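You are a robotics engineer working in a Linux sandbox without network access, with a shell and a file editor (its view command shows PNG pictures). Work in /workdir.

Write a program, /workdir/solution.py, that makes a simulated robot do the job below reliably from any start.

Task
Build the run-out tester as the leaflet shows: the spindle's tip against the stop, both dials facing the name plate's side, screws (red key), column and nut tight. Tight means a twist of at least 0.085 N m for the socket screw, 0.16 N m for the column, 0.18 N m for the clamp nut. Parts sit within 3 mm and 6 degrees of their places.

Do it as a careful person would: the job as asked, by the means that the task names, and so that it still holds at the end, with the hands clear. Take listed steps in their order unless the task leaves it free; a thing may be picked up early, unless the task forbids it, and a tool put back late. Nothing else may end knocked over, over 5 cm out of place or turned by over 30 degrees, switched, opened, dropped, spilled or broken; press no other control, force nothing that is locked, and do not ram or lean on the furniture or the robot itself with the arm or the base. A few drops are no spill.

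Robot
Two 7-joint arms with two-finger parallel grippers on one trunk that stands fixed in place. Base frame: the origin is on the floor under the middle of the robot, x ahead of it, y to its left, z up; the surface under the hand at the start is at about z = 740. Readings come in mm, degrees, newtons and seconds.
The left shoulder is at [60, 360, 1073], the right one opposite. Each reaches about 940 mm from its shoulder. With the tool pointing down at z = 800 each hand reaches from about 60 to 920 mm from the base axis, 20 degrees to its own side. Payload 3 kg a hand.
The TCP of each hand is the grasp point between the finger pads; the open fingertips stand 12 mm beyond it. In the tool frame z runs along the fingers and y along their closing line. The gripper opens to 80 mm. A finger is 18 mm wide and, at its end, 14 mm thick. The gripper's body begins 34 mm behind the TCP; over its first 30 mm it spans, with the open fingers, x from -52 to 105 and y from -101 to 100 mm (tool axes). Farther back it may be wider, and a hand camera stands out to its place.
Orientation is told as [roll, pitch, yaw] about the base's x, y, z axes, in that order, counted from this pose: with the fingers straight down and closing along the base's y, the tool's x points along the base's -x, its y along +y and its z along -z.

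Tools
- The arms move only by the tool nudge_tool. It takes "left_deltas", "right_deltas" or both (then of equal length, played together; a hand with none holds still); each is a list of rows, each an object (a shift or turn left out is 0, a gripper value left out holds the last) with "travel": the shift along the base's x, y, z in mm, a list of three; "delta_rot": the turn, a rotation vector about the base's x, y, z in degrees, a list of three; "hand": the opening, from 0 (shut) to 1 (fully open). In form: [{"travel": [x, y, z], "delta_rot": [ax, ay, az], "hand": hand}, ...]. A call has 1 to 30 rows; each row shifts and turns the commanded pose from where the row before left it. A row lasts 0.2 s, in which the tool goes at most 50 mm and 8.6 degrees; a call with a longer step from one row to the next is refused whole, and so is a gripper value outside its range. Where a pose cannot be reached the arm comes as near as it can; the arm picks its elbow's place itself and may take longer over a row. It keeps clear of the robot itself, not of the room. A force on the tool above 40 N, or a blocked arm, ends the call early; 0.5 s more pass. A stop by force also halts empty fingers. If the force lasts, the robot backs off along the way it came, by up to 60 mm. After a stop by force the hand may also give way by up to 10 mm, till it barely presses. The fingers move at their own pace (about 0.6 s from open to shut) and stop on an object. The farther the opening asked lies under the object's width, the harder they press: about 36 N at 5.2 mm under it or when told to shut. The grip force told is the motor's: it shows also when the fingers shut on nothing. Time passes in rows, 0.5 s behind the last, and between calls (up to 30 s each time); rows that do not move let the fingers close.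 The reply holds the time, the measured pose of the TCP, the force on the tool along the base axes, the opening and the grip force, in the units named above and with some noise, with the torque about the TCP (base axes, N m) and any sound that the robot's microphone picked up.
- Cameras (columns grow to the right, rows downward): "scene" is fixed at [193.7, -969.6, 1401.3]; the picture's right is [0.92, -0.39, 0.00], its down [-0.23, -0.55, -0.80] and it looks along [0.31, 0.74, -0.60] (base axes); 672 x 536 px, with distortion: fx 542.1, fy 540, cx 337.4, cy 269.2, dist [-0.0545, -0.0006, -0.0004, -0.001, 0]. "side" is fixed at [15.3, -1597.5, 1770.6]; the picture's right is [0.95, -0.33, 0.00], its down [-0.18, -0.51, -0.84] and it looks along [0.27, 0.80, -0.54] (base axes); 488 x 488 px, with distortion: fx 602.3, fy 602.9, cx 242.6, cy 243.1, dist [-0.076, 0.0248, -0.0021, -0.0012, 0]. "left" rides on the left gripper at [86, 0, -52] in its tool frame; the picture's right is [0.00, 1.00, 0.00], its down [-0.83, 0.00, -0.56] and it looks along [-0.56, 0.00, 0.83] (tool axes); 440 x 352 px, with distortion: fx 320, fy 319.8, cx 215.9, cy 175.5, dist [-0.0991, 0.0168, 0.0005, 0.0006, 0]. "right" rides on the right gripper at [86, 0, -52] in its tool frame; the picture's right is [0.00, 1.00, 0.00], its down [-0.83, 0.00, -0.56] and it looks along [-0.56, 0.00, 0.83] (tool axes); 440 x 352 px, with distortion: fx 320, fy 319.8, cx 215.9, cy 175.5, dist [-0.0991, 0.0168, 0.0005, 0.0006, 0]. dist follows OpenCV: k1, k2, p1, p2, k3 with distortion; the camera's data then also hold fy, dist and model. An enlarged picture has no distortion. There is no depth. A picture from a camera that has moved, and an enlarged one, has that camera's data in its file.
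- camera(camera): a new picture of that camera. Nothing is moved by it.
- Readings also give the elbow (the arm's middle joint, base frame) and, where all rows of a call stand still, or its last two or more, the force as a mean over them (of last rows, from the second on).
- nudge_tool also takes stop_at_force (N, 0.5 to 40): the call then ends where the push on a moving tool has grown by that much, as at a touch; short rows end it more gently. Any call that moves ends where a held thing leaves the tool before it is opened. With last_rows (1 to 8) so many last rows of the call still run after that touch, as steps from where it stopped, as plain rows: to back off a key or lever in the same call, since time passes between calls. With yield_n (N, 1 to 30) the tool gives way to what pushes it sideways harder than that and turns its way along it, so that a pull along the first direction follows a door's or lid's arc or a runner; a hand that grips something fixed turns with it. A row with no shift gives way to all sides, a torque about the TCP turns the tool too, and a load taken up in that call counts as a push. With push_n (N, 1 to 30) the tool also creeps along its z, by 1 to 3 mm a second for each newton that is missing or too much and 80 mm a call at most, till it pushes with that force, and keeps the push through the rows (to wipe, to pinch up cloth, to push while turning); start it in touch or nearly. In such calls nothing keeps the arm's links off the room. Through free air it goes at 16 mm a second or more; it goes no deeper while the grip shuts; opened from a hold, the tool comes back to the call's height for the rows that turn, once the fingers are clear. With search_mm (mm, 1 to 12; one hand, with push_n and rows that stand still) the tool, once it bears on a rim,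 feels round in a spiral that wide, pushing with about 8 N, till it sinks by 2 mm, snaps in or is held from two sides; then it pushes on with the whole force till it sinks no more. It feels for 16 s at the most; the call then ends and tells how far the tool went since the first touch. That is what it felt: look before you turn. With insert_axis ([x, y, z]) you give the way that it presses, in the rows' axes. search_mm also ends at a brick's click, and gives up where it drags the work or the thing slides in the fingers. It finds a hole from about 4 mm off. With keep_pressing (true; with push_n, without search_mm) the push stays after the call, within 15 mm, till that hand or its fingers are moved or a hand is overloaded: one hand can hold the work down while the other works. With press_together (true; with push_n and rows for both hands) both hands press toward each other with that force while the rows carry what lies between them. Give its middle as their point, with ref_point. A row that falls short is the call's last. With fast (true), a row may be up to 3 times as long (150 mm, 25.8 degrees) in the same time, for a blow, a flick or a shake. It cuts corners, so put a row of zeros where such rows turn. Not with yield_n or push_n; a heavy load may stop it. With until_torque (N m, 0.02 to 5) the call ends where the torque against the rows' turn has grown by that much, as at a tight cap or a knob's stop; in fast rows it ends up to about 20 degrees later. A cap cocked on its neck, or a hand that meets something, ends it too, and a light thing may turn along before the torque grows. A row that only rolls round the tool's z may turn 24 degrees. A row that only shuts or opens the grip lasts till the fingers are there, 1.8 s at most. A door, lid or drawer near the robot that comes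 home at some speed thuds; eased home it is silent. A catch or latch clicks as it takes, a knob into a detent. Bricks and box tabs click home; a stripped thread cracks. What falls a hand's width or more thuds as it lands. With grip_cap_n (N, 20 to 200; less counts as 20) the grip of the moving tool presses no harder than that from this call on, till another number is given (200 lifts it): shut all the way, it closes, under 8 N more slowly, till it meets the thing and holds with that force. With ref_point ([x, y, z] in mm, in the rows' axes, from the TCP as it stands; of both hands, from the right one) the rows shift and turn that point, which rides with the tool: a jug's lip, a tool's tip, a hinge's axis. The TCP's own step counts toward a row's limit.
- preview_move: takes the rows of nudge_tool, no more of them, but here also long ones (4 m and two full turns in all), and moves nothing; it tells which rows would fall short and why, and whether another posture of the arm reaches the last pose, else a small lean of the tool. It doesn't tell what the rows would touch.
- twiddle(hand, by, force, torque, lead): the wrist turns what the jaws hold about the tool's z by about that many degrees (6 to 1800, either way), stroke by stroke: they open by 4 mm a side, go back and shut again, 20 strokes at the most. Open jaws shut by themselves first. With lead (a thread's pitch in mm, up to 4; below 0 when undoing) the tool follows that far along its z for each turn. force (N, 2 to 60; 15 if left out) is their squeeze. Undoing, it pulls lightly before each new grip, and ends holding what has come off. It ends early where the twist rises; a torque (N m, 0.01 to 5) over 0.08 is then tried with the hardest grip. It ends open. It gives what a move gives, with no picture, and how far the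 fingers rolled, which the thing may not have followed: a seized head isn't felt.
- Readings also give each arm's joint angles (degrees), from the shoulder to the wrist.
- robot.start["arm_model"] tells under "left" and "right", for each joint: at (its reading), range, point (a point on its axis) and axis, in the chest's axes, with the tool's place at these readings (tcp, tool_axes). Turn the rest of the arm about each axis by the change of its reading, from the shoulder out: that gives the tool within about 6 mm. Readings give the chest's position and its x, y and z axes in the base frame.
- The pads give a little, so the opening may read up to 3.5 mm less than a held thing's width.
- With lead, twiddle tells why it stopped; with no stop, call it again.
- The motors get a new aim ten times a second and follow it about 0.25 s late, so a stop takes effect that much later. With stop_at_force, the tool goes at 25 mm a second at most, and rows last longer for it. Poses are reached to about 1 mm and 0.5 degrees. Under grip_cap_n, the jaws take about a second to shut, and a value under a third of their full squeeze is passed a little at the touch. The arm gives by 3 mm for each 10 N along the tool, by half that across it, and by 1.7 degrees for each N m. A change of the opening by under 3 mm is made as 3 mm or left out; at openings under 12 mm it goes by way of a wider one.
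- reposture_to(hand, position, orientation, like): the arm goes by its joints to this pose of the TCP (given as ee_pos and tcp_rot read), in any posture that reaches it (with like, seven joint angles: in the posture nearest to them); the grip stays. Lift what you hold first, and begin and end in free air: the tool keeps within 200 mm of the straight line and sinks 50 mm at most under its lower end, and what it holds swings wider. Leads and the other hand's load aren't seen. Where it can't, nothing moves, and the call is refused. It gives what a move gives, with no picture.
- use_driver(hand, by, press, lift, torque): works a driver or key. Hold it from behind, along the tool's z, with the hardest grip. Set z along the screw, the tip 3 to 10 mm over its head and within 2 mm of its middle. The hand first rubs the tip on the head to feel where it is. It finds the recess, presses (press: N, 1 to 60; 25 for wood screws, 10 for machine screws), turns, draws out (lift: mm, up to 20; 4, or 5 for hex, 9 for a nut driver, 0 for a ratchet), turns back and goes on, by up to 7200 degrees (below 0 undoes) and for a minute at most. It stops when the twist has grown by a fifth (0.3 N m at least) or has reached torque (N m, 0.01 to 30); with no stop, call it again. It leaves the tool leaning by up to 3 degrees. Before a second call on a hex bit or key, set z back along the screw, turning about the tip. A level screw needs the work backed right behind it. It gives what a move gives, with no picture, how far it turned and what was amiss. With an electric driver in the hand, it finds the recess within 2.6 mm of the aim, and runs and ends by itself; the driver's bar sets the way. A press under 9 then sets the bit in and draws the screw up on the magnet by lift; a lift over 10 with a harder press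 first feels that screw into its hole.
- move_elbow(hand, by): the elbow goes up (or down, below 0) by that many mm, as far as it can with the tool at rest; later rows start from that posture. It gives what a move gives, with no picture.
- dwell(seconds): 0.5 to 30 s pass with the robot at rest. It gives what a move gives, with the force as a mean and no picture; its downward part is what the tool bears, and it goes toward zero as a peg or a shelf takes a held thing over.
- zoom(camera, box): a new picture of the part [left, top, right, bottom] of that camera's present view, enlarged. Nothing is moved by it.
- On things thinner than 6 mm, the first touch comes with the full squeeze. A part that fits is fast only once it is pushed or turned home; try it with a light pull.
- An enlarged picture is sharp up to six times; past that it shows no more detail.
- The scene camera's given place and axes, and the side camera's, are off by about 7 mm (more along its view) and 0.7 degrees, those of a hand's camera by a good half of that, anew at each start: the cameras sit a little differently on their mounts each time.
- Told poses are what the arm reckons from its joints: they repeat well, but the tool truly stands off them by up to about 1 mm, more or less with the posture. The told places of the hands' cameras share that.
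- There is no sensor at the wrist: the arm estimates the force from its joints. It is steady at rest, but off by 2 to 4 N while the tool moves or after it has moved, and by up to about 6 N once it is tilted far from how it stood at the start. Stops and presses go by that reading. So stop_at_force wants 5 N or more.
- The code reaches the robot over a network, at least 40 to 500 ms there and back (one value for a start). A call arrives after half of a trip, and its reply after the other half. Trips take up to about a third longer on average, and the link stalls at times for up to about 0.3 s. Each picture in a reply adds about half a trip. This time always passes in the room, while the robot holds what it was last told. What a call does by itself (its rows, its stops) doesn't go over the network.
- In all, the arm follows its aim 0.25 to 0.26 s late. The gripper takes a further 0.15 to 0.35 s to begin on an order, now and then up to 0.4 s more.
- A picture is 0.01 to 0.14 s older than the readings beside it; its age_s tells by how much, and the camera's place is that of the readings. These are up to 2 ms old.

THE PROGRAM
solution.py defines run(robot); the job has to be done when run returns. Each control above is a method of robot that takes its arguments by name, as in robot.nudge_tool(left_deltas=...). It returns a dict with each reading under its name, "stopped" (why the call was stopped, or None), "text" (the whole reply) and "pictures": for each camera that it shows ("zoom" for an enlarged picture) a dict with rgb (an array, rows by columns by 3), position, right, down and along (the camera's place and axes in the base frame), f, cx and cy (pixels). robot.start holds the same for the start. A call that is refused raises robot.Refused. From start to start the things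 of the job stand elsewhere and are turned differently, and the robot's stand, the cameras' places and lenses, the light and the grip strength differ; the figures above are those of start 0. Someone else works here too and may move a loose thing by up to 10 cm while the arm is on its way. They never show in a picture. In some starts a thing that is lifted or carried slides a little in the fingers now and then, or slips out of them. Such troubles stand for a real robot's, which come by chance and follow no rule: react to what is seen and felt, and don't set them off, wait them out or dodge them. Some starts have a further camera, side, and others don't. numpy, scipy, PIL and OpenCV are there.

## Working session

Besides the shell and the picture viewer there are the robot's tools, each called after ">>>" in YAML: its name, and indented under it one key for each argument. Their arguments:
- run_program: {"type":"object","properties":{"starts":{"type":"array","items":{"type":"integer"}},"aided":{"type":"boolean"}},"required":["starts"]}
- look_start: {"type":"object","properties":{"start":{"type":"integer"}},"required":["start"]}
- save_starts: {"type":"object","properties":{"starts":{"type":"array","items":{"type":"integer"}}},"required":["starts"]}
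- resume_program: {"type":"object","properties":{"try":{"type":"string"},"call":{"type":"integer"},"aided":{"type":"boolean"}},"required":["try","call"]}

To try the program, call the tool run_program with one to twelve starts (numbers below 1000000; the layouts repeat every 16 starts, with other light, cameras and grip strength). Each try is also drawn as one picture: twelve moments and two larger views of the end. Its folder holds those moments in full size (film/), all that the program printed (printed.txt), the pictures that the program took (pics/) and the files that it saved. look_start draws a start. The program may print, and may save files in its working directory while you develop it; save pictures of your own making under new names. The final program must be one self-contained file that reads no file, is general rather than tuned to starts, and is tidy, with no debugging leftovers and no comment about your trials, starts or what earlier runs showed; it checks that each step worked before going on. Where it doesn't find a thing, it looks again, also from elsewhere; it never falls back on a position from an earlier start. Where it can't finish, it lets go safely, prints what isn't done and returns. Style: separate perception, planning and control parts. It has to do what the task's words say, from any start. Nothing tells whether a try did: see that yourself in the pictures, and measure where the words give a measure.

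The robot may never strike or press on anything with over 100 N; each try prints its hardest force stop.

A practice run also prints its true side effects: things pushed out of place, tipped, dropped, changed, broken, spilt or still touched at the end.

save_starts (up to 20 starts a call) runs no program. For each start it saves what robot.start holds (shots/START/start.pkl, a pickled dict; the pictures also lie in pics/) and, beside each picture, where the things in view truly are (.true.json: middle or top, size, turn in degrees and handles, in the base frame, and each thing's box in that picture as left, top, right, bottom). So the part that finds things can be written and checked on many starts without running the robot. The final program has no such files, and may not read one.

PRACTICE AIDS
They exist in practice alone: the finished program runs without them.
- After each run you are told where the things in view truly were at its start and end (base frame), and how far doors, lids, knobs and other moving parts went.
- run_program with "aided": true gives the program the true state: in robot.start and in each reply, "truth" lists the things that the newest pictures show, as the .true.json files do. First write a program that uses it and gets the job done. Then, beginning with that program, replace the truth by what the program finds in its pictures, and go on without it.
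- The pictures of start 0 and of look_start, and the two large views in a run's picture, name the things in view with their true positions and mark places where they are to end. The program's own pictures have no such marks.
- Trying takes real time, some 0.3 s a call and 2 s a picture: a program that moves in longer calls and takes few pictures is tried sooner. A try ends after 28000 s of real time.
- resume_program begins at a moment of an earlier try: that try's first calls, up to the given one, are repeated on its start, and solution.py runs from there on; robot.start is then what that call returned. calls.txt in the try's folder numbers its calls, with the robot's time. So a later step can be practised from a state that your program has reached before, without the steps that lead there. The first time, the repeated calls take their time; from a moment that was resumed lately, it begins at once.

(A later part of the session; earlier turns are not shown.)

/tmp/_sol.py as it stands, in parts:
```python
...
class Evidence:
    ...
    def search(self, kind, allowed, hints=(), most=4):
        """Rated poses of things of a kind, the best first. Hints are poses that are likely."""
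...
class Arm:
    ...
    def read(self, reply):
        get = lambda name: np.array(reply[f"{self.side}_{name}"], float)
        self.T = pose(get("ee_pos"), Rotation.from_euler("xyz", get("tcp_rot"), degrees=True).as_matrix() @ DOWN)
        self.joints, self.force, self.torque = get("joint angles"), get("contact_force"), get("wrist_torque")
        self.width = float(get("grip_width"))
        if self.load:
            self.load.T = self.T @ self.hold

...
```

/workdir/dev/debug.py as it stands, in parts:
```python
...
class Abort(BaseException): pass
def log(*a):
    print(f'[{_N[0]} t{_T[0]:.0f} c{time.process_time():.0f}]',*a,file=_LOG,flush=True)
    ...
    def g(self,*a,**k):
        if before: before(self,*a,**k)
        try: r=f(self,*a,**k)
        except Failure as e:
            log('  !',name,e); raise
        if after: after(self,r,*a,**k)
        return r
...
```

```bash
cd /workdir && sed -n 55,135p src/40_search.py && cat src/30_view.py
```

```text
        """The weights and the bias of the score."""
        length, area = (np.array([self.length, self.area]) / usual_looks(kind)) ** power
        return (self.weights * np.array([length, area, 0.4], np.float32)[self.parts]), -0.3 * length - 0.45 * area

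    def cells(self, project):
        """The layer and the place of each point, for a projection onto a patch."""
        at = project(self.points)
        along = project(self.points[:len(self.tangents)] + 0.1 * self.tangents) - at[..., :len(self.tangents), :]
        colours = np.broadcast_to(self.colours, (*at.shape[:-2], len(self.colours)))
        return np.concatenate([direction_layer(along), colours], axis=-1), at


def sliding(layers, reach, stride=1):
    """A function that scores a pattern at the shifts within reach (cells) of the layers' middle."""
    reach = np.broadcast_to(reach, 2)
    windows = np.lib.stride_tricks.sliding_window_view(layers, tuple(2 * reach[::-1] + 1), axis=(1, 2))
    room = np.array(windows.shape[2:0:-1]) - 1
    windows = windows[..., ::stride, ::stride]

    def scores(numbers, cells, weights):
        u, v = np.clip(np.rint(cells).astype(int) + room // 2, 0, room).T
        return (weights @ windows[numbers, v, u].reshape(len(u), -1)).reshape(windows.shape[3:])

    return scores


def distinct(candidates, kind, most, distance, angle):
    """The best of (score, pose) pairs, without those that are much like a better one."""
    kept = []
    for score, T in sorted(candidates, key=lambda c: -c[0]):
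        if len(kept) < most and all(d > distance or a > angle for d, a in (unlike(kind, T, K) for _, K in kept)):
            kept.append((score, T))
    return kept


def unlike(kind, A, B):
    """How far apart two poses of a thing are in mm and degrees, as far as it shows."""
    distance = float(np.linalg.norm(apply(A, kind.shape.centre) - apply(B, kind.shape.centre)))
    return distance, min(angle_between(A[:3, 2], C[:3, 2]) if kind.round else gap(A, C)[1] for C in kind.likenesses(B))


def ground_layers(views, z, res):
    """The views redrawn on a level over the whole bench and blended, with the pose of the middle cell."""
    T = pose((600, 0, z))
    patches = [Patch(view, view.colours(), view.silhouette(view.hands, 14), T, res, (int(750 / res), int(1000 / res)))
               for view in views]
    weights = [patch.valid * np.float32(view.scale(T[:3, 3]) ** 2) for patch, view in zip(patches, views)]
    return (sum(p.layers * w for p, w in zip(patches, weights)) + 0.25e-6) / (sum(weights) + 1e-6), T


def find_mount(views):
    """Gives a camera the offset at which the marks on its hand's fingers best fit some of its wide views."""
    steps = np.arange(-10.5, 10.6, 0.7)
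    offsets, votes = np.array(list(itertools.product(steps, steps, 1.8 * steps))), 0
    for view in views:
        hand, half = view.hands[0], np.array([230, 120])
        patch = Patch(view, view.colours(), np.zeros(view.size[::-1]), hand.T @ pose(9 * X, frame(X, Y)), 0.35, half)
        marks, tangents = hand.shape.outline(apply(inverse(hand.T), view.eye))
        marks, tangents = apply(hand.T, marks), tangents @ hand.T[:3, :3].T
        layers = direction_layer(patch.cells(marks + 0.1 * tangents) - patch.cells(marks))
        cells = np.rint(patch.cells(marks - (offsets @ view.T[:3, :3].T)[:, None])).astype(int)
        u, v = np.moveaxis(np.clip(cells + half, 0, 2 * half), -1, 0)
        votes = votes + patch.layers[layers, v, u].mean(axis=1)
    views[0].camera.mount = views[0].camera.mount @ pose(offsets[np.argmax(votes)])
    for view in views:
        view.place()


def find_fixture(kind, views, z, yaws, taken=()):
    """A large thing that stands flat at height z, away from those taken; or None."""
    res, reach = 4.0, np.array([110, 170])
    layers, middle = ground_layers(views, z, res)
    looks = Looks(kind, 2000 * Z, 12.0, ceiling=50 if kind is LEAFLET else 15)
    x, y = np.meshgrid(*(middle[i, 3] + res * np.arange(-n, n + 1) for i, n in enumerate(reach)))
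    free = np.all([np.hypot(x - other.T[0, 3], y - other.T[1, 3]) > 150 for other in taken], axis=0)
    slide, rough = sliding(layers, reach), []
    for yaw in yaws:
        R = turn(Z, yaw)
        scores = free * slide(*looks.cells(lambda p: (p @ R.T)[:, :2] / res), looks.weights)
        k = np.unravel_index(scores.argmax(), scores.shape)
        rough.append((scores[k], pose((x[k], y[k], z), R)))
# ======================================================================================
# Perception: pictures
# ======================================================================================

PIXEL_ORIGIN = 0.5
EDGE_CONTRAST = 5.0
DIRECTIONS = 8


def ramp(x, low, high):
    return np.clip((x - low) / (high - low), 0, 1)


def colour_norm(d):
    """The size of a colour difference, with hue counting more than brightness."""
    grey = d.mean(axis=-1)
    return np.sqrt(grey ** 2 + 1.5 * ((d - grey[..., None]) ** 2).sum(axis=-1))


def edge_quality(along, across):
    """From 0 to 1: how surely a change of colour along a normal is an edge with that normal."""
    clean = np.maximum(along - 0.7 * across - 1.0, 0)
    return clean ** 2 / (clean ** 2 + EDGE_CONTRAST ** 2) * (0.7 + 0.3 * clean / (clean + 25))


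def tints(rgb, blur):
    """Redness, greenness and brightness on a log scale; shade changes only the last."""
    r, g, b = np.moveaxis(np.log(cv2.GaussianBlur(rgb.astype(np.float32), (0, 0), blur) + 4), -1, 0)
    return np.stack([r - b, g - (r + b) / 2, (r + g + b) / 3], axis=-1)


class Camera:
    """A hand's camera: its told place in the tool's frame, its offset from that, and the bench's tint in it."""

    def __init__(self, place):
        self.place, self.mount = place, np.eye(4)
        self.bench = np.zeros(3, np.float32)

    def balance(self, rgb):
        """Finds the bench's tint in a wide picture: it is common there, and so is the boards' redder one."""
        t = tints(rgb, 1.5).reshape(-1, 3)
        counts, reds, greens = np.histogram2d(t[:, 0], t[:, 1], (80, 60), ((-0.4, 1.2), (-0.25, 0.35)))
        counts = cv2.GaussianBlur(counts, (0, 0), 1.5)
        both = counts[:-18] * np.sqrt(counts[18:])
        i, j = np.unravel_index(both.argmax(), both.shape)
        near = (np.abs(t[:, 0] - reds[i]) < 0.07) & (np.abs(t[:, 1] - greens[j]) < 0.035)
        self.bench = np.median(t[near], axis=0)


class View:
    """One picture with its camera. hands are the robot's hands as things, the camera's own first."""

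    def __init__(self, picture, camera, hands):
        self.rgb, self.camera, self.hands = np.asarray(picture["rgb"]), camera, hands
        u, _, vt = np.linalg.svd(np.column_stack([picture["right"], picture["down"], picture["along"]]))
        self.told = pose(apply(hands[0].T, camera.place), u @ vt)
        self.f = np.array([picture["f"], picture.get("fy", picture["f"])], float)
        self.c = np.array([picture["cx"], picture["cy"]], float)
        self.dist = np.asarray(picture.get("dist", np.zeros(5)), float)
        self.size = np.array(self.rgb.shape[1::-1])
        self.tones = np.sqrt(cv2.GaussianBlur(self.rgb.astype(np.float32), (0, 0), 0.7) + 6) * 16
        self.place()

    def place(self, correction=np.eye(4)):
        self.T = correction @ self.told @ self.camera.mount
        self.eye = self.T[:3, 3]

    def project(self, points):
        """Pixel positions of base-frame points; points behind the camera land far outside."""
        q = (points - self.eye) @ self.T[:3, :3]
        z = np.maximum(q[..., 2], 1e-3)
        x, y = q[..., 0] / z, q[..., 1] / z
        if self.dist.any():
            k1, k2, p1, p2, _ = self.dist
            r2 = np.minimum(x * x + y * y, 1.5)
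            g = 1 + r2 * (k1 + r2 * k2)
            x, y = x * g + 2 * p1 * x * y + p2 * (r2 + 2 * x * x), y * g + p1 * (r2 + 2 * y * y) + 2 * p2 * x * y
        return np.clip(np.stack([x, y], axis=-1) * self.f + self.c - PIXEL_ORIGIN, -9999, 9999)

    def rays(self, pixels):
        K = np.array([[self.f[0], 0, self.c[0]], [0, self.f[1], self.c[1]], [0, 0, 1]])
        pixels = np.asarray(pixels, float).reshape(-1, 1, 2) + PIXEL_ORIGIN
        xy = cv2.undistortPoints(pixels, K, self.dist)[:, 0]
        return unit(np.column_stack([xy, np.ones(len(xy))]) @ self.T[:3, :3].T)

    def on_level(self, pixels, z):
        """Where the sight lines of pixels meet a level plane."""
        rays = self.rays(pixels)
        return self.eye + rays * ((z - self.eye[2]) / np.minimum(rays[:, 2], -1e-3))[:, None]

    def inside(self, pixels, margin=0):
        return ((pixels >= margin) & (pixels <= self.size - 1 - margin)).all(axis=-1)

    def scale(self, point):
        """Pixels per millimetre at a point."""
        return self.f[0] / max((point - self.eye) @ self.T[:3, 2], 1.0)

    def sees(self, points, others=(), but=None):
        """Which points are in the picture and not behind the hands or other things, but one."""
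        seen = self.inside(self.project(points), 3)
        if seen.any():
            middle = points.mean(0)
            spread = np.linalg.norm(points - middle, axis=1).max()
            sight = unit(self.eye - middle)
            for thing, shrink in [(t, -1.0) for t in self.hands] + [(t, 0.7) for t in others]:
                off = thing.centre - middle
                if seen.any() and thing is not but and np.linalg.norm(off - sight * max(off @ sight, 0)) < spread + thing.shape.radius:
                    back = inverse(thing.T)
                    seen[seen] = ~thing.shape.hides(apply(back, points[seen]), apply(back, self.eye), shrink)
        return seen

    def silhouette(self, things, grow=0):
        """A mask of the pixels that things cover, grown or shrunk by some pixels."""
        mask = np.zeros(self.size[::-1], np.uint8)
        for thing in things:
            for hull, _ in thing.shape.solids:
                corners = apply(thing.T, hull.points[hull.vertices])
                corners = corners[(corners - self.eye) @ self.T[:3, 2] > 25]
                if len(corners) > 2:
                    cv2.fillConvexPoly(mask, cv2.convexHull(np.rint(self.project(corners)).astype(np.int32)), 1)
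        kernel = np.ones((2 * abs(int(grow)) + 1,) * 2, np.uint8)
        return (cv2.dilate if grow > 0 else cv2.erode)(mask, kernel).astype(bool)

    def colours(self, boards=()):
        """For each pixel and each colour, from 0 to 1: how much the pixel is of that colour."""
        red, green, bright = np.moveaxis(tints(self.rgb, 0.9 if self.dist.any() else 1.4) - self.camera.bench, -1, 0)
        wooden = self.silhouette(boards, -2)
        maps = np.zeros((*red.shape, len(COLOURS)), np.float32)
        maps[..., GREEN] = ramp(green - 0.15 * red, 0.12, 0.32) * ramp(-red, -0.4, -0.1)
        maps[..., GOLD] = ramp(green, 0.04, 0.14) * ramp(red, 0.35, 0.7)
        maps[..., BLUE] = ramp(-red, 0.45, 0.75) * (1 - maps[..., GREEN])
        maps[..., RED] = ramp(-green, 0.2, 0.4) * ramp(red, 0.3, 0.6)
        plain = np.clip(1 - maps.sum(axis=-1), 0, 1)
        neutral = plain * np.where(wooden, ramp(-red, -0.38, -0.15), ramp(-red - green, 0.04, 0.15))
        maps[..., WOOD] = plain * ramp(red, 0.2, 0.38)
        maps[..., BENCH] = np.clip(plain - neutral - maps[..., WOOD], 0, 1) * ramp(bright, -1.2, -0.8)
        maps[..., GREY] = neutral
        maps[..., LIGHT] = np.maximum(neutral * ramp(bright, -1.0, -0.5), plain * ramp(bright, 0.5, 0.7))
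        maps[..., DARK] = plain * ramp(-bright, 0.3, 0.7) * np.maximum(neutral, 0.6 * ramp(-bright, 1.2, 1.9))
        return maps

    def contrast(self, pixels, normals, reach, step):
        """Edge strength along the normals, from -reach to reach steps, and across them."""
        offsets = np.arange(-reach - 1, reach + 2) * step
        across = normals[:, ::-1] * (1, -1)
        image = self.tones if step <= 1 else cv2.GaussianBlur(self.tones, (0, 0), 0.5 * step)
        lanes = [sample(image, (pixels + across * side * step)[:, None] + offsets[None, :, None] * normals[:, None])
                 for side in (-1, 0, 1)]
        mean = sum(lanes) / 3
        return colour_norm(mean[:, 2:] - mean[:, :-2]), colour_norm(lanes[2] - lanes[0])[:, 1:-1]


def sample(image, pixels):
    """An image's values at a grid of pixel positions."""
    u, v = pixels[..., 0].astype(np.float32), pixels[..., 1].astype(np.float32)
    planes = [image[..., i:i + 4] for i in range(0, image.shape[2], 4)] if image.ndim == 3 else [image]
    return np.dstack([cv2.remap(np.ascontiguousarray(plane), u, v, cv2.INTER_LINEAR, borderMode=cv2.BORDER_REPLICATE)
                      for plane in planes])


class Patch:
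    """A view redrawn on a plane through the pose T, with res mm to a cell.

    layers holds, for each edge direction and then for each colour, how well each cell shows it."""

    def __init__(self, view, colours, covered, T, res, half):
        self.view, self.T, self.res, self.half = view, T, res, np.broadcast_to(half, 2)
        u, v = np.meshgrid(*(np.arange(-n, n + 1) * res for n in self.half))
        self.points = apply(T, np.dstack([u, v, 0 * u]))
        pixels = view.project(self.points)
        blur = 0.4 * res * view.scale(T[:3, 3])
        soften = lambda image: cv2.GaussianBlur(image, (0, 0), blur) if blur > 0.7 else image
        self.valid = view.inside(pixels, 1) & (sample(covered.astype(np.float32), pixels)[..., 0] < 0.5)
        tones = sample(soften(view.tones), pixels)
        gain = 0.25 * max(1.0, 0.4 / blur) ** 0.7
        du, dv = (gain * cv2.Sobel(tones, cv2.CV_32F, *order) for order in ((1, 0), (0, 1)))
        angles = np.pi * np.arange(DIRECTIONS) / DIRECTIONS
        along = np.stack([colour_norm(du * np.float32(np.cos(a)) + dv * np.float32(np.sin(a))) for a in angles])
        strongest = along.max(axis=0)
        ridge = ramp(strongest / (cv2.blur(strongest, (5, 5)) + 1), 0.8, 1.3)
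        edges = ridge * edge_quality(0.7 * along, np.roll(along, DIRECTIONS // 2, axis=0))
        edges = [0.3 * e + 0.7 * cv2.dilate(e, np.ones((3, 3), np.uint8)) for e in edges]
        self.layers = np.concatenate([edges, np.moveaxis(sample(soften(colours), pixels), -1, 0)])
        self.blank(~self.valid)

    def blank(self, cells):
        self.valid &= ~cells
        self.layers[:, cells] = 0.25

    def cells(self, points):
        """Where the sight lines of points cross the patch, in cells from its middle."""
        back = inverse(self.T)
        eye, points = apply(back, self.view.eye), apply(back, points)
        return (eye[:2] + (points[..., :2] - eye[:2]) * eye[2] / (eye[2] - points[..., 2:])) / self.res


def direction_layer(along):
    """The layer that shows edges which run along these 2D vectors."""
    return np.rint(np.arctan2(along[..., 0], -along[..., 1]) * DIRECTIONS / np.pi).astype(int) % DIRECTIONS
```

```bash
cd /workdir && cat dev/debug.py dev/b.sh dev/lg.py dev/rv.py dev/resurvey.py dev/lib.py; ls runs | tail -30; ls runs/038_start85
```

```text
# ---- development only
import pickle, time, traceback, resource
_KINDS={k.name:k for k in PARTS+(BASE,VEE_BOARD,GAUGE_BOARD,LEAFLET)}
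_LOG=open('log.txt','w'); _N=[0]; _T=[0.0]; _VIEWS=[]
_W0=time.time(); LIMIT=3000
class Abort(BaseException): pass
def log(*a):
    print(f'[{_N[0]} t{_T[0]:.0f} c{time.process_time():.0f}]',*a,file=_LOG,flush=True)
def _fmt(T): return f'{T[:3,3].round(1).tolist()} z{T[:3,2].round(2).tolist()} yaw{heading(T[:3,0]):.0f}'
_call=Rig.call
def _logged_call(self,tool,**k):
    try: r=_call(self,tool,**k)
    except Failure as f:
        _N[0]+=1; log('REFUSED',f,np.round(k.get('like',0)),[a.joints.round() for a in self.arms]); raise
    _N[0]+=1; _T[0]=r.get('t',_T[0])
    if _T[0]>LIMIT: raise Abort
    txt=' | '.join(l for l in r['text'].split('\n') if l and not l.startswith(('left_','right_','chest','t:')) and 'joints allow' not in l).replace('the commanded pose now lies on the row\'s line, as far along as the tool got','').replace('the force on the tool changed by as much as was asked','FORCE').replace('the commanded pose is now the measured one','')
    opts={a:b for a,b in k.items() if not a.endswith('deltas')}
    if tool in('camera','zoom') or 'every row is in reach' in txt: return r
    side=k.get('hand') or ('left' if 'left_deltas' in k else 'right'); a=self.arms[side=='right']
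    if tool=='reposture_to': opts={}
    opts.pop('fast',None)
    if 'until_torque' in k and 'crack' not in txt and 'sound' not in txt: return r
    if r.get('stopped') or set(opts)-{'stop_at_force'} or tool not in('nudge_tool','reposture_to') or txt or np.linalg.norm(a.force)>7:
        log('   ',tool,side[0],len(k.get(side+'_deltas',[])),opts,'F',a.force.round(1).tolist(),'Tz',a.torque[2],'w',a.width,'z',a.T[2,3].round(1),'yaw',round(heading(-a.T[:3,0])),'::',txt[:600])
    return r
Rig.call=_logged_call
def _things(w): return [(t.kind.name if t.kind.colour!=SOFT else t.shape.corners,t.T) for t in w.fixtures+w.parts]
_view=Eyes.view
def _logged_view(self,arm,points=None):
    v=_view(self,arm,points)
    pic=dict(rgb=cv2.imencode('.png',v.rgb)[1],position=v.told[:3,3],right=v.told[:3,0],down=v.told[:3,1],along=v.told[:3,2],f=v.f[0],fy=v.f[1],cx=v.c[0],cy=v.c[1],dist=v.dist)
    with open('views.pkl','ab') as f: pickle.dump(dict(n=_N[0],pic=pic,side=arm.side,place=arm.camera.place,mount=arm.camera.mount,bench=arm.camera.bench,hands=[(a.width,a.T) for a in self.rig.arms],things=_things(self.world),nb=len(self.world.boards)),f)
    return v
Eyes.view=_logged_view
def _wrap(cls,name,after=None,before=None):
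    f=getattr(cls,name)
    def g(self,*a,**k):
        if before: before(self,*a,**k)
        try: r=f(self,*a,**k)
        except Failure as e:
            log('  !',name,e); raise
        if after: after(self,r,*a,**k)
        return r
    setattr(cls,name,g)
_wrap(Eyes,'confirm',lambda s,r,part,point=None: log('confirm',part.kind.name,r,f'{part.score:.2f}',None if point is None else point.round(),part.T is not None and _fmt(pose(part.centre,part.T[:3,:3]))))
_wrap(Eyes,'find_base',lambda s,r,v: log('base',_fmt(s.world.base.T),[(t.kind.name,round(float(t.score),2),t.T[:2,3].round().tolist(),round(heading(t.T[:3,0]))) for t in s.world.boards+s.world.scenery]))
_wrap(Eyes,'survey',lambda s,r: log('survey',_fmt(s.world.base.T),[(p.kind.name[:6],round(float(p.score),2)) for p in s.world.parts],'MB',resource.getrusage(0).ru_maxrss//1000))
_wrap(Mover,'travel')
def save_state(job,tag):
    rig,world=job.rig,job.world
    log('=====',tag,f'{(time.time()-_W0)/60:.0f}min')
    idx=lambda p: None if p is None else world.parts.index(p)
    if not _B.get('saved'): pickle.dump({k:v for k,v in rig.robot.start.items()},open('start.pkl','wb')); _B['saved']=1
    pickle.dump(dict(n=_N[0],things=_things(world),built=[idx(p) for p in world.built],scores=[t.score for t in world.fixtures],
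        places=[a.camera.place for a in rig.arms],arms=[(a.camera.mount,a.camera.bench,idx(a.load),a.hold,a.aim,a.pinch) for a in rig.arms],
        seats=[(idx(s.part),s.finished) for ss in job.steps for s in ss],flags=(job.surveyed,job.key_out,job.inspected)),open(f'state_{_N[0]}.pkl','wb'))
def _thing(k,T): return Thing(_KINDS[k] if isinstance(k,str) else Kind('rag',Shape(8,SOFT).solid(k),SOFT),T)
def load_world(d):
    th=[_thing(*t) for t in d['things']]; w=World(); n=len(w.parts); nb=d.get('nb',2)
    w.base,w.boards,w.scenery,w.parts=th[0],th[1:1+nb],th[1+nb:-n],th[-n:]; w.built=[w.parts[i] for i in d.get('built',[])]
    return w
def load_job(robot,path):
    import os
    d=pickle.load(open(path,'rb')); now=robot.start; _N[0]=d['n']
    class Proxy:
        start={**pickle.load(open(os.path.dirname(path)+'/start.pkl','rb')),**{k:v for k,v in now.items() if k not in('pictures','arm_model')}}
        def __getattr__(s,n): return getattr(robot,n)
    job=Job(Proxy()); rig=job.rig; w=job.world; vars(w).update(vars(load_world(d)))
    for t,sc in zip(w.fixtures,d['scores']): t.score=sc
    for a,(m,b,l,h,aim,a.pinch),a.camera.place in zip(rig.arms,d['arms'],d['places']):
        a.camera.mount,a.camera.bench,a.load,a.hold,a.aim=m,b,None if l is None else w.parts[l],h,aim
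    for s,(i,s.finished) in zip([s for ss in job.steps for s in ss],d['seats']): s.part=None if i is None else w.parts[i]
    job.surveyed,job.key_out,job.inspected=d['flags']
    return job
def _c(c): return f"{c.arm.side[0]} w{c.grasp.width:.0f} o{c.opening:.0f} lean{angle_between(c.T[:3,2],-Z):.0f} c{c.cost:.1f} G{c.grasp.T[:3,3].round().tolist()}"
def _pl(pl): return 'None' if pl is None else f'{pl.cost:.1f} {_c(pl.take)} | {_c(pl.put)}'+(f' | HO lean{angle_between(pl.give.T[:3,2],-Z):.0f} {pl.give.T[:3,3].round()}' if pl.give else '')
_wrap(Planner,'plan',lambda s,r,part,*a,**k: log('plan',part.kind.name,_pl(r)))
_wrap(Planner,'aside',lambda s,r,part,*a,**k: log('aside',part.kind.name,_pl(r)))
_B={}
_wrap(Eyes,'sight',lambda s,r,arm,part: log('sight',f'{part.score:.2f}',arm.T[:3,:3].T.dot(part.centre-apply(_B['T'],part.shape.centre)).round(1),np.round(unlike(part.kind,part.T,_B['T'])[1],1)),lambda s,arm,part:_B.update(T=part.T))
_wrap(Eyes,'in_hand',lambda s,r,arm,v=None: log('in_hand',f'{arm.load.score:.2f}',apply(arm.hold@inverse(_B['h']),0*Z).round(1).tolist(),rotvec(arm.hold[:3,:3]@_B['h'][:3,:3].T).round(1)),lambda s,arm,v=None:_B.update(h=arm.hold))
_wrap(Eyes,'refit',lambda s,r,f,v,**k: log('refit',f.kind.name[:5],f'{f.score:.2f}',(f.T-_B['b'])[:3,3].round(1),rotvec(f.T[:3,:3]@_B['b'][:3,:3].T).round(2)),lambda s,f,v,**k:_B.update(b=f.T))
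_wrap(Fitter,'lower',lambda s,r,c,*a,**k: log('lowered',(c.arm.T-c.T)[:3,3].round(1),rotvec(c.arm.T[:3,:3]@c.T[:3,:3].T).round(1),'F',c.arm.force.round(1)))
_wrap(Planner,'pass_on',lambda s,r,arm,*a,**k: log('pass_on',_pl(r)))
np.set_printoptions(suppress=True)
_wrap(Eyes,'offset',lambda s,r,th,v,p: th and log('offset',r.round(2)))
_wrap(Handler,'close_in',lambda s,r,part,c,T: log('gripped w',c.arm.width,'missed',apply(inverse(c.arm.T),T[:3,3]).round(1),'F',c.arm.force.round(1)))

_wrap(Eyes,'shows',lambda s,r,part,v,l: log('shows',part.kind.name,r,f'{part.score:.2f}'))
_wrap(Eyes,'height_over',lambda s,r,arm,seat: log('height',round(r,2),f'{seat.part.score:.2f}'))
_wrap(Eyes,'find_again',lambda s,r,f: log('find_again',f.kind.name,_fmt(f.T)))
_wrap(Tightener,'turn_down',None,lambda s,seat,r: log('strokes',r.arm.side,r.span,r.helper and _fmt(r.helper.T)))
_wrap(Eyes,'slid_by',lambda s,r,p: log('slid_by',round(r,2)))
_wrap(Planner,'spindle_push',lambda s,r,seat: log('pusher',r and (r.arm.side,_fmt(r.T))))
_wrap(Tightener,'stroke',lambda s,r,arm,st,span,th,pace,tw: log('stroke',pace,round(tw,2),round(r[0]),r[1],'Tz',*_B['tz'][-2:],'F',_B['F'],'w',_B['w']))
_play=Rig.play
def _p(s,arm,path,opening=None,**o):
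    r=_play(s,arm,path,opening,**o); _B['tz']=_B.get('tz',[])[-3:]+[arm.torque[2]]
    if 'until_torque' in o: _B.update(F=arm.force.round().tolist(),w=arm.width)
    if opening==0: _B['ff']=r.get(arm.side+'_finger_force')
    return r
Rig.play=_p
_wrap(Eyes,'socket',lambda s,r,arm,near: log('socket',f'{arm.load.score:.3f}',(crossing([r[0],(near,Z)])-near).round(2),r[1],'tip',arm.hold[:3,3].round(1)))
_wrap(Tightener,'enter',lambda s,r,arm,top,flat,off: log('enter',r,off,f'z{top[2]:.1f} q7',arm.joints[6],(arm.load.T[:3,3]-top).round(1),'F',arm.force.round(1)))
_wrap(Tightener,'find_socket',lambda s,r,arm,near: log('found',r.round(1),(r-near).round(1)))
_wrap(Tightener,'feel_tip',lambda s,r,arm,near: log('felt',arm.hold[:3,3].round(1),arm.force.round(1)))
_wrap(Tightener,'key_stroke',lambda s,r,arm,top,th: log('key_stroke',r,arm.joints.round(),'Tz',_B['tz'],'w',arm.width,'z',arm.load.T[2,3].round(1)))
_wrap(Eyes,'alarm',lambda s,r,th,v: log('alarm waived',th.kind.name))
_wrap(Mover,'follow',lambda s,r,arm,poses: len(poses)>1 and log('followed',len(poses)))
for _n in ('survey','put','finish','stow_key','inspect'):
    _wrap(Job,_n,None,lambda s,*a,_n=_n: save_state(s,_n+' '+(a[0].kind.name if a else '')))
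RESUME=None
def main(job): job.run()
def run(robot):
    job=load_job(robot,'/workdir/runs/'+RESUME) if RESUME else Job(robot)
    try: main(job)
    except Abort: print('ABORTED')
    except Exception: log(traceback.format_exc()); print('CRASH')
    log('end MB',resource.getrusage(0).ru_maxrss//1000,'grip',_B.get('ff'),'base',job.world.base.T is not None and _fmt(job.world.base.T))
#!/bin/bash
# b.sh [run/state_N.pkl] : dev build, optionally resuming
cd /workdir; if [ -n "$1" ]; then echo "RESUME='$1'" > /tmp/res.py; else echo > /tmp/res.py; fi; shift
python dev/build.py dev/debug.py /tmp/res.py "$@"
"""lg.py run [from [to]] [pattern]: a compact log"""
import sys,re,glob
run=sys.argv[1]; nums=[int(a) for a in sys.argv[2:] if a.isdigit()]; pat=[a for a in sys.argv[2:] if not a.isdigit()]
a,b=(nums+[0,10**6][len(nums):])
for l in open(glob.glob(f'/workdir/runs/{run}/log.txt')[0]):
    l=re.sub(r'stops so far: \d+, the hardest at \d+ N( \| )?','',l.rstrip()); m=re.match(r'\[(\d+) t(\d+) c\d+\] *',l)
    if m:
        if not a<=int(m[1])<=b: continue
        l=f'{m[1]} '+l[m.end():]
    if re.search(r"(\{\}|\{'stop_at_force': [\d.]+\}) F .*:: $",l) and max(abs(float(x)) for x in re.search(r'F \[(.*?)\]',l)[1].split(','))<7: continue
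    l=re.sub(r"'hand'.*'torque': [\d.]+|, 'insert_axis': \[0, 0, -1\]|nudge_tool |\(left hand\)|\(right hand\)|stop_at_|socket ",'',l); l=re.sub(r' +',' ',l)
    if not pat or re.search(pat[0],l): print(l[:int(pat[1][1:]) if pat[1:] else 170])
"""Replay helpers for views.pkl of a run."""
import sys,time; sys.path.insert(0,'/workdir/dev'); from lib import *
S=load(); from sol import *
KINDS={k.name:k for k in PARTS+(BASE,VEE_BOARD,GAUGE_BOARD,LEAFLET)}
def records(run):
    out=[]; f=open(glob.glob(f'/workdir/runs/{run}/views.pkl')[0],'rb')
    while True:
        try: out.append(pickle.load(f))
        except EOFError: return out
def _thing(k,T): return Thing(KINDS[k] if isinstance(k,str) else Kind('rag',Shape(8,SOFT).solid(k),SOFT),T)
def world_of(d):
    th=[_thing(*t) for t in d['things']]; w=World(); n=len(w.parts); nb=d.get('nb',2)
    w.base,w.boards,w.scenery,w.parts=th[0],th[1:1+nb],th[1+nb:-n],th[-n:]; w.built=[w.parts[i] for i in d.get('built',[])]
    return w
def view_of(d,cam=None):
    c=cam or Camera(d.get('place',CAMERA_IN_TOOL[:3,3]))
    if not cam: c.mount,c.bench=d['mount'],d['bench']
    v=View({**d['pic'],'rgb':cv2.imdecode(d['pic']['rgb'],1)},c,[Thing(hand_kind(round(w)),T) for w,T in d['hands'][::1 if d['side']=='left' else -1]]); v.n=d['n']; v.side=d['side']
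    return v
def between(R,a,b): return [d for d in R if a<=d['n']<=b]
def evid(w,views,*but): return Evidence(views,[t for t in w.fixtures if t.kind.colour!=SOFT],w.known(*but))
def part(w,name,i=0): return [p for p in w.parts if p.kind.name.startswith(name)][i]
if __name__=='__main__':
    ims=[]
    for spec in sys.argv[1:]:   # run:a:b[:name[:i]]
        run,a,b,*nm=spec.split(':'); 
        for d in between(records(run),int(a),int(b)):
            w=world_of(d); v=view_of(d); th=[t for t in w.things() if t.kind.colour!=SOFT]
            if nm and nm[0]=='raw': im=v.rgb.copy()
            else: im=draw(v,[part(w,nm[0],int(nm[1]) if nm[1:] else 0)] if nm else th,1,th)
            cv2.putText(im,f"{run[-2:]}:{d['n']}",(3,14),0,0.5,(255,255,0)); ims.append(im)
    grid(ims,min(3,len(ims)) if len(ims)!=4 else 2)
"""Replays the survey of runs from their views."""
import sys; sys.path.insert(0,'/workdir/dev'); from rv import *
import types
def resurvey(run,parts=True):
    f=f'/workdir/runs/{run}/'
    st=[s for s in glob.glob(f+'state_*.pkl') if 30<int(s.split('_')[-1][:-4])<46]
    d=pickle.load(open(st[0],'rb')); R=between(records(run),0,d['n'])
    arms=[types.SimpleNamespace(side=s,sign=1 if s=='left' else -1,camera=Camera([r for r in R if r['side']==s][0].get('place',CAMERA_IN_TOOL[:3,3]))) for s in SIDES]
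    rig=types.SimpleNamespace(arms=arms,other=lambda a:a)
    class E(Eyes):
        def view(s,arm=None,points=None):
            r=R.pop(0); return view_of(r,arms[r['side']=='right'].camera)
        def overview(s,*a,**k): return s.view()
        def go_and_see(s,*a,**k): pass
        def arm_for(s,p): return arms[0]
        def find(s,*a):
            if parts: return Eyes.find(s,*a)
    w=World(); e=E(rig,w,types.SimpleNamespace(park=lambda a:None)); e.survey()
    return e,w,d,arms
if __name__=='__main__':
  for run in sys.argv[1:]:
    e,w,d,arms=resurvey(run,False)
    print(run,np.round(d['scores'][:3],2),np.round([t.score for t in w.fixtures[:3]],2),w.base.T[:3,3].round(1),d['things'][0][1][:3,3].round(1),*[f"{a.camera.mount[:3,3].round(1)} {rotvec(a.camera.mount[:3,:3]).round(2)}" for a in arms])
import sys, glob, pickle, json, numpy as np, cv2
def load(upto='99'):
    src=''.join(open(f).read()+'\n\n' for f in sorted(glob.glob('/workdir/src/*.py')) if f.split('/')[-1][:2]<=upto)
    open('/tmp/_sol.py','w').write(src)
    g={'__name__':'sol'}
    import types; m=types.ModuleType('sol'); sys.modules['sol']=m
    exec(compile(src,'/tmp/_sol.py','exec'),m.__dict__)
    return m
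def draw(view,things,k=2,others=(),crop=None,size=300):
    import sol
    im=view.rgb; off=np.zeros(2)
    if crop is not None:
        c=view.project(crop[0]); h=crop[1]*view.scale(crop[0]); k=size/(2*h); off=c-h
        im=cv2.warpAffine(im,np.array([[k,0,-k*off[0]],[0,k,-k*off[1]]]),(size,size),flags=cv2.INTER_CUBIC)
    else: im=cv2.resize(im,None,fx=k,fy=k,interpolation=cv2.INTER_CUBIC); off=np.array([.5/k-.5]*2)
    im=im.copy()
    cols=[(255,0,0),(0,255,0),(0,255,255),(255,0,255),(255,255,0)]
    for i,t in enumerate(things):
        if t.T is None: continue
        p,_=t.shape.outline(sol.apply(sol.inverse(t.T),view.eye)); p=sol.apply(t.T,p)
        for q in view.project(p[view.sees(p,[o for o in others if o is not t])]):
            q=(q-off)*k; cv2.circle(im,(int(q[0]*16),int(q[1]*16)),10,cols[i%5],-1,cv2.LINE_AA,4)
    return im
def grid(ims,cols,out='/tmp/m.png'):
    H=max(i.shape[0] for i in ims);W=max(i.shape[1] for i in ims)
    M=np.zeros((H*((len(ims)+cols-1)//cols),W*cols,3),np.uint8)
    for k,i in enumerate(ims): M[H*(k//cols):H*(k//cols)+i.shape[0],W*(k%cols):W*(k%cols)+i.shape[1]]=i
    cv2.imwrite(out,M[:,:,::-1])
def survey(n):
    f=glob.glob(f'/workdir/runs/00[78]_start{16+n}/log.pkl')[0]
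    return pickle.load(open(f,'rb'))
def truth(n):
    out=[]
    for f in sorted(glob.glob(f'/workdir/shots/{n%16}/pics/*.true.json')):
        for t in json.load(open(f))['things']:
            if not any(t['name']==o['name'] and t['centre']==o['centre'] for o in out): out.append(t)
    return out
030_start52
030_start53
030_start54
031_start55
031_start56
031_start57
031_start58
031_start59
031_start60
031_start61
032_start67
032_start69
032_start70
032_start72
032_start74
032_start75
032_start77
033_start69
034_start69
035_start69
036_start69
037_start74
037_start75
038_start83
038_start84
038_start85
038_start86
038_start90
038_start91
038_start93
calls.txt
film
film.png
log.txt
pics
printed.txt
solution.py
start.pkl
state_0.pkl
state_1147.pkl
state_1192.pkl
state_1210.pkl
state_133.pkl
state_147.pkl
state_1557.pkl
state_163.pkl
state_230.pkl
state_285.pkl
state_367.pkl
state_37.pkl
state_434.pkl
state_447.pkl
state_462.pkl
state_492.pkl
state_520.pkl
state_547.pkl
state_557.pkl
state_588.pkl
state_67.pkl
state_670.pkl
state_690.pkl
state_768.pkl
state_796.pkl
state_823.pkl
state_87.pkl
state_926.pkl
state_984.pkl
views.pkl
```

```bash
cd /workdir && for r in 038_start83 038_start90; do echo == $r; python dev/lg.py $r "stroke |height|strokes|=====.*(column|nut)" x110 | grep -v key_stroke | cut -c1-100 | head -120; done
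```

```text
== 038_start83
288 height 1.12 0.49
351 height 1.47 0.51
460 ===== put column 44min
506 ===== finish column 47min
507 strokes right 97.5 None
512 height 4.31 0.58
519 stroke 10 0.16 98 False Tz -0.11 -0.09 F [-1.0, -1.0, 1.0] w 17.5
523 stroke 10 0.16 90 True Tz -0.13 -0.15 F [0.0, -1.0, 1.0] w 17.5
527 stroke 20 0.26 98 False Tz -0.17 -0.14 F [-0.0, -1.0, 1.0] w 17.5
531 stroke 20 0.26 97 False Tz -0.13 -0.11 F [-1.0, -1.0, 1.0] w 17.5
535 stroke 3 0.18 17 True Tz -0.03 -0.01 F [-0.0, -1.0, 1.0] w 17.5
540 height 2.76 0.56
543 ===== finish column 49min
543 strokes right 97.5 None
548 height 2.72 0.56
555 stroke 10 0.16 98 False Tz -0.1 -0.09 F [1.0, 6.0, 1.0] w 17.5
559 stroke 10 0.16 21 True Tz 0.01 0.02 F [-2.0, -1.0, 1.0] w 17.5
563 stroke 20 0.26 96 True Tz 0.01 0.02 F [0.0, 1.0, 2.0] w 17.5
567 stroke 20 0.26 97 False Tz -0.04 -0.06 F [2.0, 3.0, 2.0] w 17.5
571 stroke 3 0.18 15 True Tz -0.04 -0.01 F [-0.0, -1.0, 0.0] w 17.5
576 height 1.67 0.55
== 038_start90
277 height 1.27 0.49
366 height 0.0 0.47
472 ===== put column 36min
572 ===== finish column 43min
573 strokes right 105.0 None
578 height 6.87 0.42
585 stroke 10 0.16 105 False Tz -0.01 -0.02 F [0.0, 0.0, 0.0] w 17.5
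589 stroke 10 0.16 105 False Tz -0.01 0.03 F [-2.0, -2.0, 2.0] w 17.5
593 stroke 10 0.16 94 True Tz -0.1 -0.1 F [0.0, 0.0, 2.0] w 17.3
597 stroke 20 0.26 105 False Tz 0.03 0.05 F [-3.0, -2.0, 1.0] w 17.5
601 stroke 20 0.26 105 False Tz -0.06 0.0 F [-0.0, -1.0, 0.0] w 17.3
605 stroke 3 0.18 40 False Tz 0.1 0.06 F [-2.0, -2.0, 1.0] w 17.5
609 stroke 10 0.16 16 True Tz 0.0 -0.03 F [0.0, 1.0, 1.0] w 17.5
613 stroke 20 0.26 105 False Tz -0.05 -0.01 F [-2.0, -2.0, 2.0] w 17.3
617 stroke 20 0.26 105 False Tz 0.09 0.06 F [-2.0, -3.0, 2.0] w 17.3
621 stroke 3 0.18 40 False Tz -0.05 0.0 F [-1.0, -3.0, 2.0] w 17.5
625 stroke 10 0.16 105 False Tz -0.02 -0.01 F [-1.0, -4.0, 2.0] w 17.5
629 stroke 10 0.16 105 False Tz -0.02 -0.02 F [-1.0, -3.0, 1.0] w 17.3
633 stroke 10 0.16 105 False Tz 0.0 0.04 F [-2.0, -4.0, 1.0] w 17.5
637 stroke 10 0.16 105 False Tz 0.09 0.12 F [-4.0, -5.0, 2.0] w 17.5
641 stroke 10 0.16 105 False Tz 0.04 -0.01 F [-2.0, -2.0, 2.0] w 17.3
645 stroke 10 0.16 19 True Tz -0.02 0.06 F [-1.0, 0.0, 1.0] w 17.5
649 stroke 20 0.26 20 True Tz -0.1 0.12 F [0.0, 1.0, 0.0] w 17.5
653 stroke 20 0.26 5 True Tz 0.13 0.06 F [-1.0, 1.0, -0.0] w 17.5
657 stroke 3 0.18 5 True Tz -0.14 0.05 F [1.0, 2.0, -1.0] w 17.5
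662 height 1.27 0.49
749 ===== put clamp nut 55min
803 ===== finish clamp nut 63min
812 strokes right 112.5 [476.7, 3.9, 823.7] z[-0.18, -0.87, -0.47] yaw79
817 height 8.02 0.63
824 stroke 10 0.18 112 False Tz -0.04 -0.03 F [1.0, 1.0, 2.0] w 30.4
828 stroke 10 0.18 113 False Tz -0.06 -0.05 F [-0.0, 1.0, 1.0] w 30.8
832 stroke 10 0.18 113 False Tz -0.05 -0.05 F [-0.0, -1.0, 1.0] w 31.3
836 stroke 10 0.18 113 False Tz 0.02 0.0 F [-0.0, 1.0, 1.0] w 31.1
840 stroke 10 0.18 112 False Tz -0.11 -0.1 F [2.0, 1.0, 1.0] w 30.4
844 stroke 10 0.18 113 False Tz 0.03 -0.01 F [0.0, 0.0, 2.0] w 30.8
848 stroke 10 0.18 113 False Tz -0.08 -0.05 F [1.0, 0.0, 2.0] w 31.3
852 stroke 10 0.18 113 False Tz -0.02 -0.01 F [-0.0, 0.0, 0.0] w 31.1
856 stroke 10 0.18 113 False Tz -0.01 -0.03 F [0.0, 2.0, 2.0] w 30.4
860 stroke 10 0.18 113 False Tz -0.04 -0.04 F [-2.0, 2.0, 2.0] w 30.8
864 stroke 10 0.18 113 False Tz 0.01 -0.01 F [-0.0, 1.0, 1.0] w 31.3
868 stroke 10 0.18 113 False Tz 0.01 0.01 F [0.0, 1.0, 1.0] w 31.1
872 stroke 10 0.18 22 True Tz -0.04 -0.05 F [-0.0, 1.0, 1.0] w 30.4
876 stroke 4 0.29 113 False Tz -0.02 -0.01 F [0.0, 3.0, 1.0] w 30.9
880 stroke 4 0.29 113 False Tz -0.07 -0.05 F [-0.0, 2.0, 2.0] w 31.3
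884 stroke 3 0.2 40 False Tz 0.04 0.02 F [0.0, 2.0, 2.0] w 30.9
888 stroke 10 0.18 113 False Tz 0.04 0.03 F [0.0, 2.0, -1.0] w 31.3
892 stroke 10 0.18 113 False Tz -0.02 0.03 F [-0.0, 1.0, 0.0] w 31.3
896 stroke 10 0.18 113 False Tz 0.02 -0.01 F [-1.0, 0.0, -1.0] w 30.6
900 stroke 10 0.18 106 True Tz -0.16 -0.07 F [-1.0, 1.0, 1.0] w 30.4
904 stroke 4 0.29 13 True Tz -0.13 0.02 F [-1.0, 2.0, 1.0] w 31.3
908 stroke 4 0.29 2 True Tz -0.32 -0.1 F [1.0, 1.0, 1.0] w 30.4
912 stroke 3 0.2 0 True Tz -0.21 0.0 F [1.0, 1.0, -0.0] w 30.4
917 height 0.72 0.62
```

```bash
cd /workdir && cat > dev/strokes.py <<'E'
import sys,re,glob
for f in sorted(glob.glob('/workdir/runs/0[23]*/log.txt')):
    if sys.argv[1:] and not any(a in f for a in sys.argv[1:]): continue
    L=open(f).read().split('\n'); g=re.search(r'grip ([\d.]+)',L[-2]) if len(L)>1 else None
    cur=None; out=[]
    for l in L:
        m=re.search(r'===== finish (column|clamp nut)',l)
        if m: cur=[m[1][:3]]; out.append(cur)
        elif '=====' in l: cur=None
        if cur is not None:
            m=re.search(r'\] stroke (\d+) ([\d.]+) (\d+) (True|False)',l)
            if m: cur.append({'0.16':'a','0.18':'a' if cur[0]=='cla' else 'c','0.26':'B','0.29':'B','0.2':'c'}.get(m[2],m[2]+':')+(m[3] if m[4]=='True' else '.'))
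            m=re.search(r'\] height ([\d.]+)',l)
            if m: cur.append(f'[{m[1]}]')
    for c in out:
        if len(c)>3: print(f.split('/')[-2][0:3]+f.split('/')[-2][9:],g and g[1],' '.join(c))
E
python dev/strokes.py
```

```text
0266 41.4 col [6.43] a. a. a. a. a. a79 B. B. c. a. a. a. a. a77 B30 B8 c1 [1.1]
0266 41.4 cla [8.01] a. a. a. a. a. a. a. a. a. a. a. a. a. a21 B. B. c. a101 B118 B3 c1 [1.13]
03270 20.0 col [6.52] a. a. a38 B. B. c. a. a. a. a. a15 B. B. c. a. a. a14 B63 B. c16 [1.14]
03270 20.0 cla [7.65] a20 B. B. c. a14 B. B. c. a. a. a. a. a. a. a52 B. B. c. a. a. a. a. a103 B19 B2 c0 [0.29]
03272 35.8 col [4.96] a. a36 B29 B. c. a. a. a. a79 B. B. c. a. a. a39 B. B36 c1 [0.63]
03272 35.8 cla [7.82] a. a. a102 B. B. c. a. a. a. a. a. a. a. a. a. a. a77 B. B. c. a. a42 B14 B10 c0 [0.52]
03274 32.1 col [5.78] a60 B94 B. c. a. a. a. a. a. a. a95 B. B. c2 [0.57]
03883 43.6 col [4.31] a. a90 B. B. c17 [2.76]
03883 43.6 col [2.72] a. a21 B96 B. c15 [1.67]
03884 36.0 col [5.2] a38 B. B. c39 [5.32]
03884 36.0 col [4.33] a. a. a. a20 B. B. c. a49 B36 B. c. a. a. a23 B18 B12 c0 [1.25]
03884 36.0 cla [8.23] a. a79 B80 B. c. a57 B. B. c16 [5.65]
03884 36.0 cla [5.71] a. a88 B. B. c. a. a. a101 B. B66 c17 [2.08]
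03885 27.9 col [6.39] a. a. a. a. a. a. a101 B. B. c. a. a. a. a28 B13 B36 c9 [1.01]
03885 27.9 cla [8.23] a. a. a45 B. B. c. a. a. a. a. a. a. a. a28 B. B. c. a. a. a. a21 B. B. c. a. a. a. a. a. a. a. a23 B. B. c34 [0.69]
03890 34.8 col [6.87] a. a. a94 B. B. c. a16 B. B. c. a. a. a. a. a. a19 B20 B5 c5 [1.27]
03890 34.8 cla [8.02] a. a. a. a. a. a. a. a. a. a. a. a. a22 B. B. c. a. a. a. a106 B13 B2 c0 [0.72]
03891 27.6 col [6.68] a. a11 B. B. c19 [5.43]
03891 27.6 col [5.22] a. a22 B. B. c36 [3.98]
03891 27.6 col [1.99] a. a73 B. B. c. a43 B. B79 c3 [0.96]
03891 27.6 cla [7.78] a. a42 B. B. c. a104 B. B. c. a83 B. B. c. a66 B. B. c. a. a. a. a. a26 B. B50 c1 [0.71]
```

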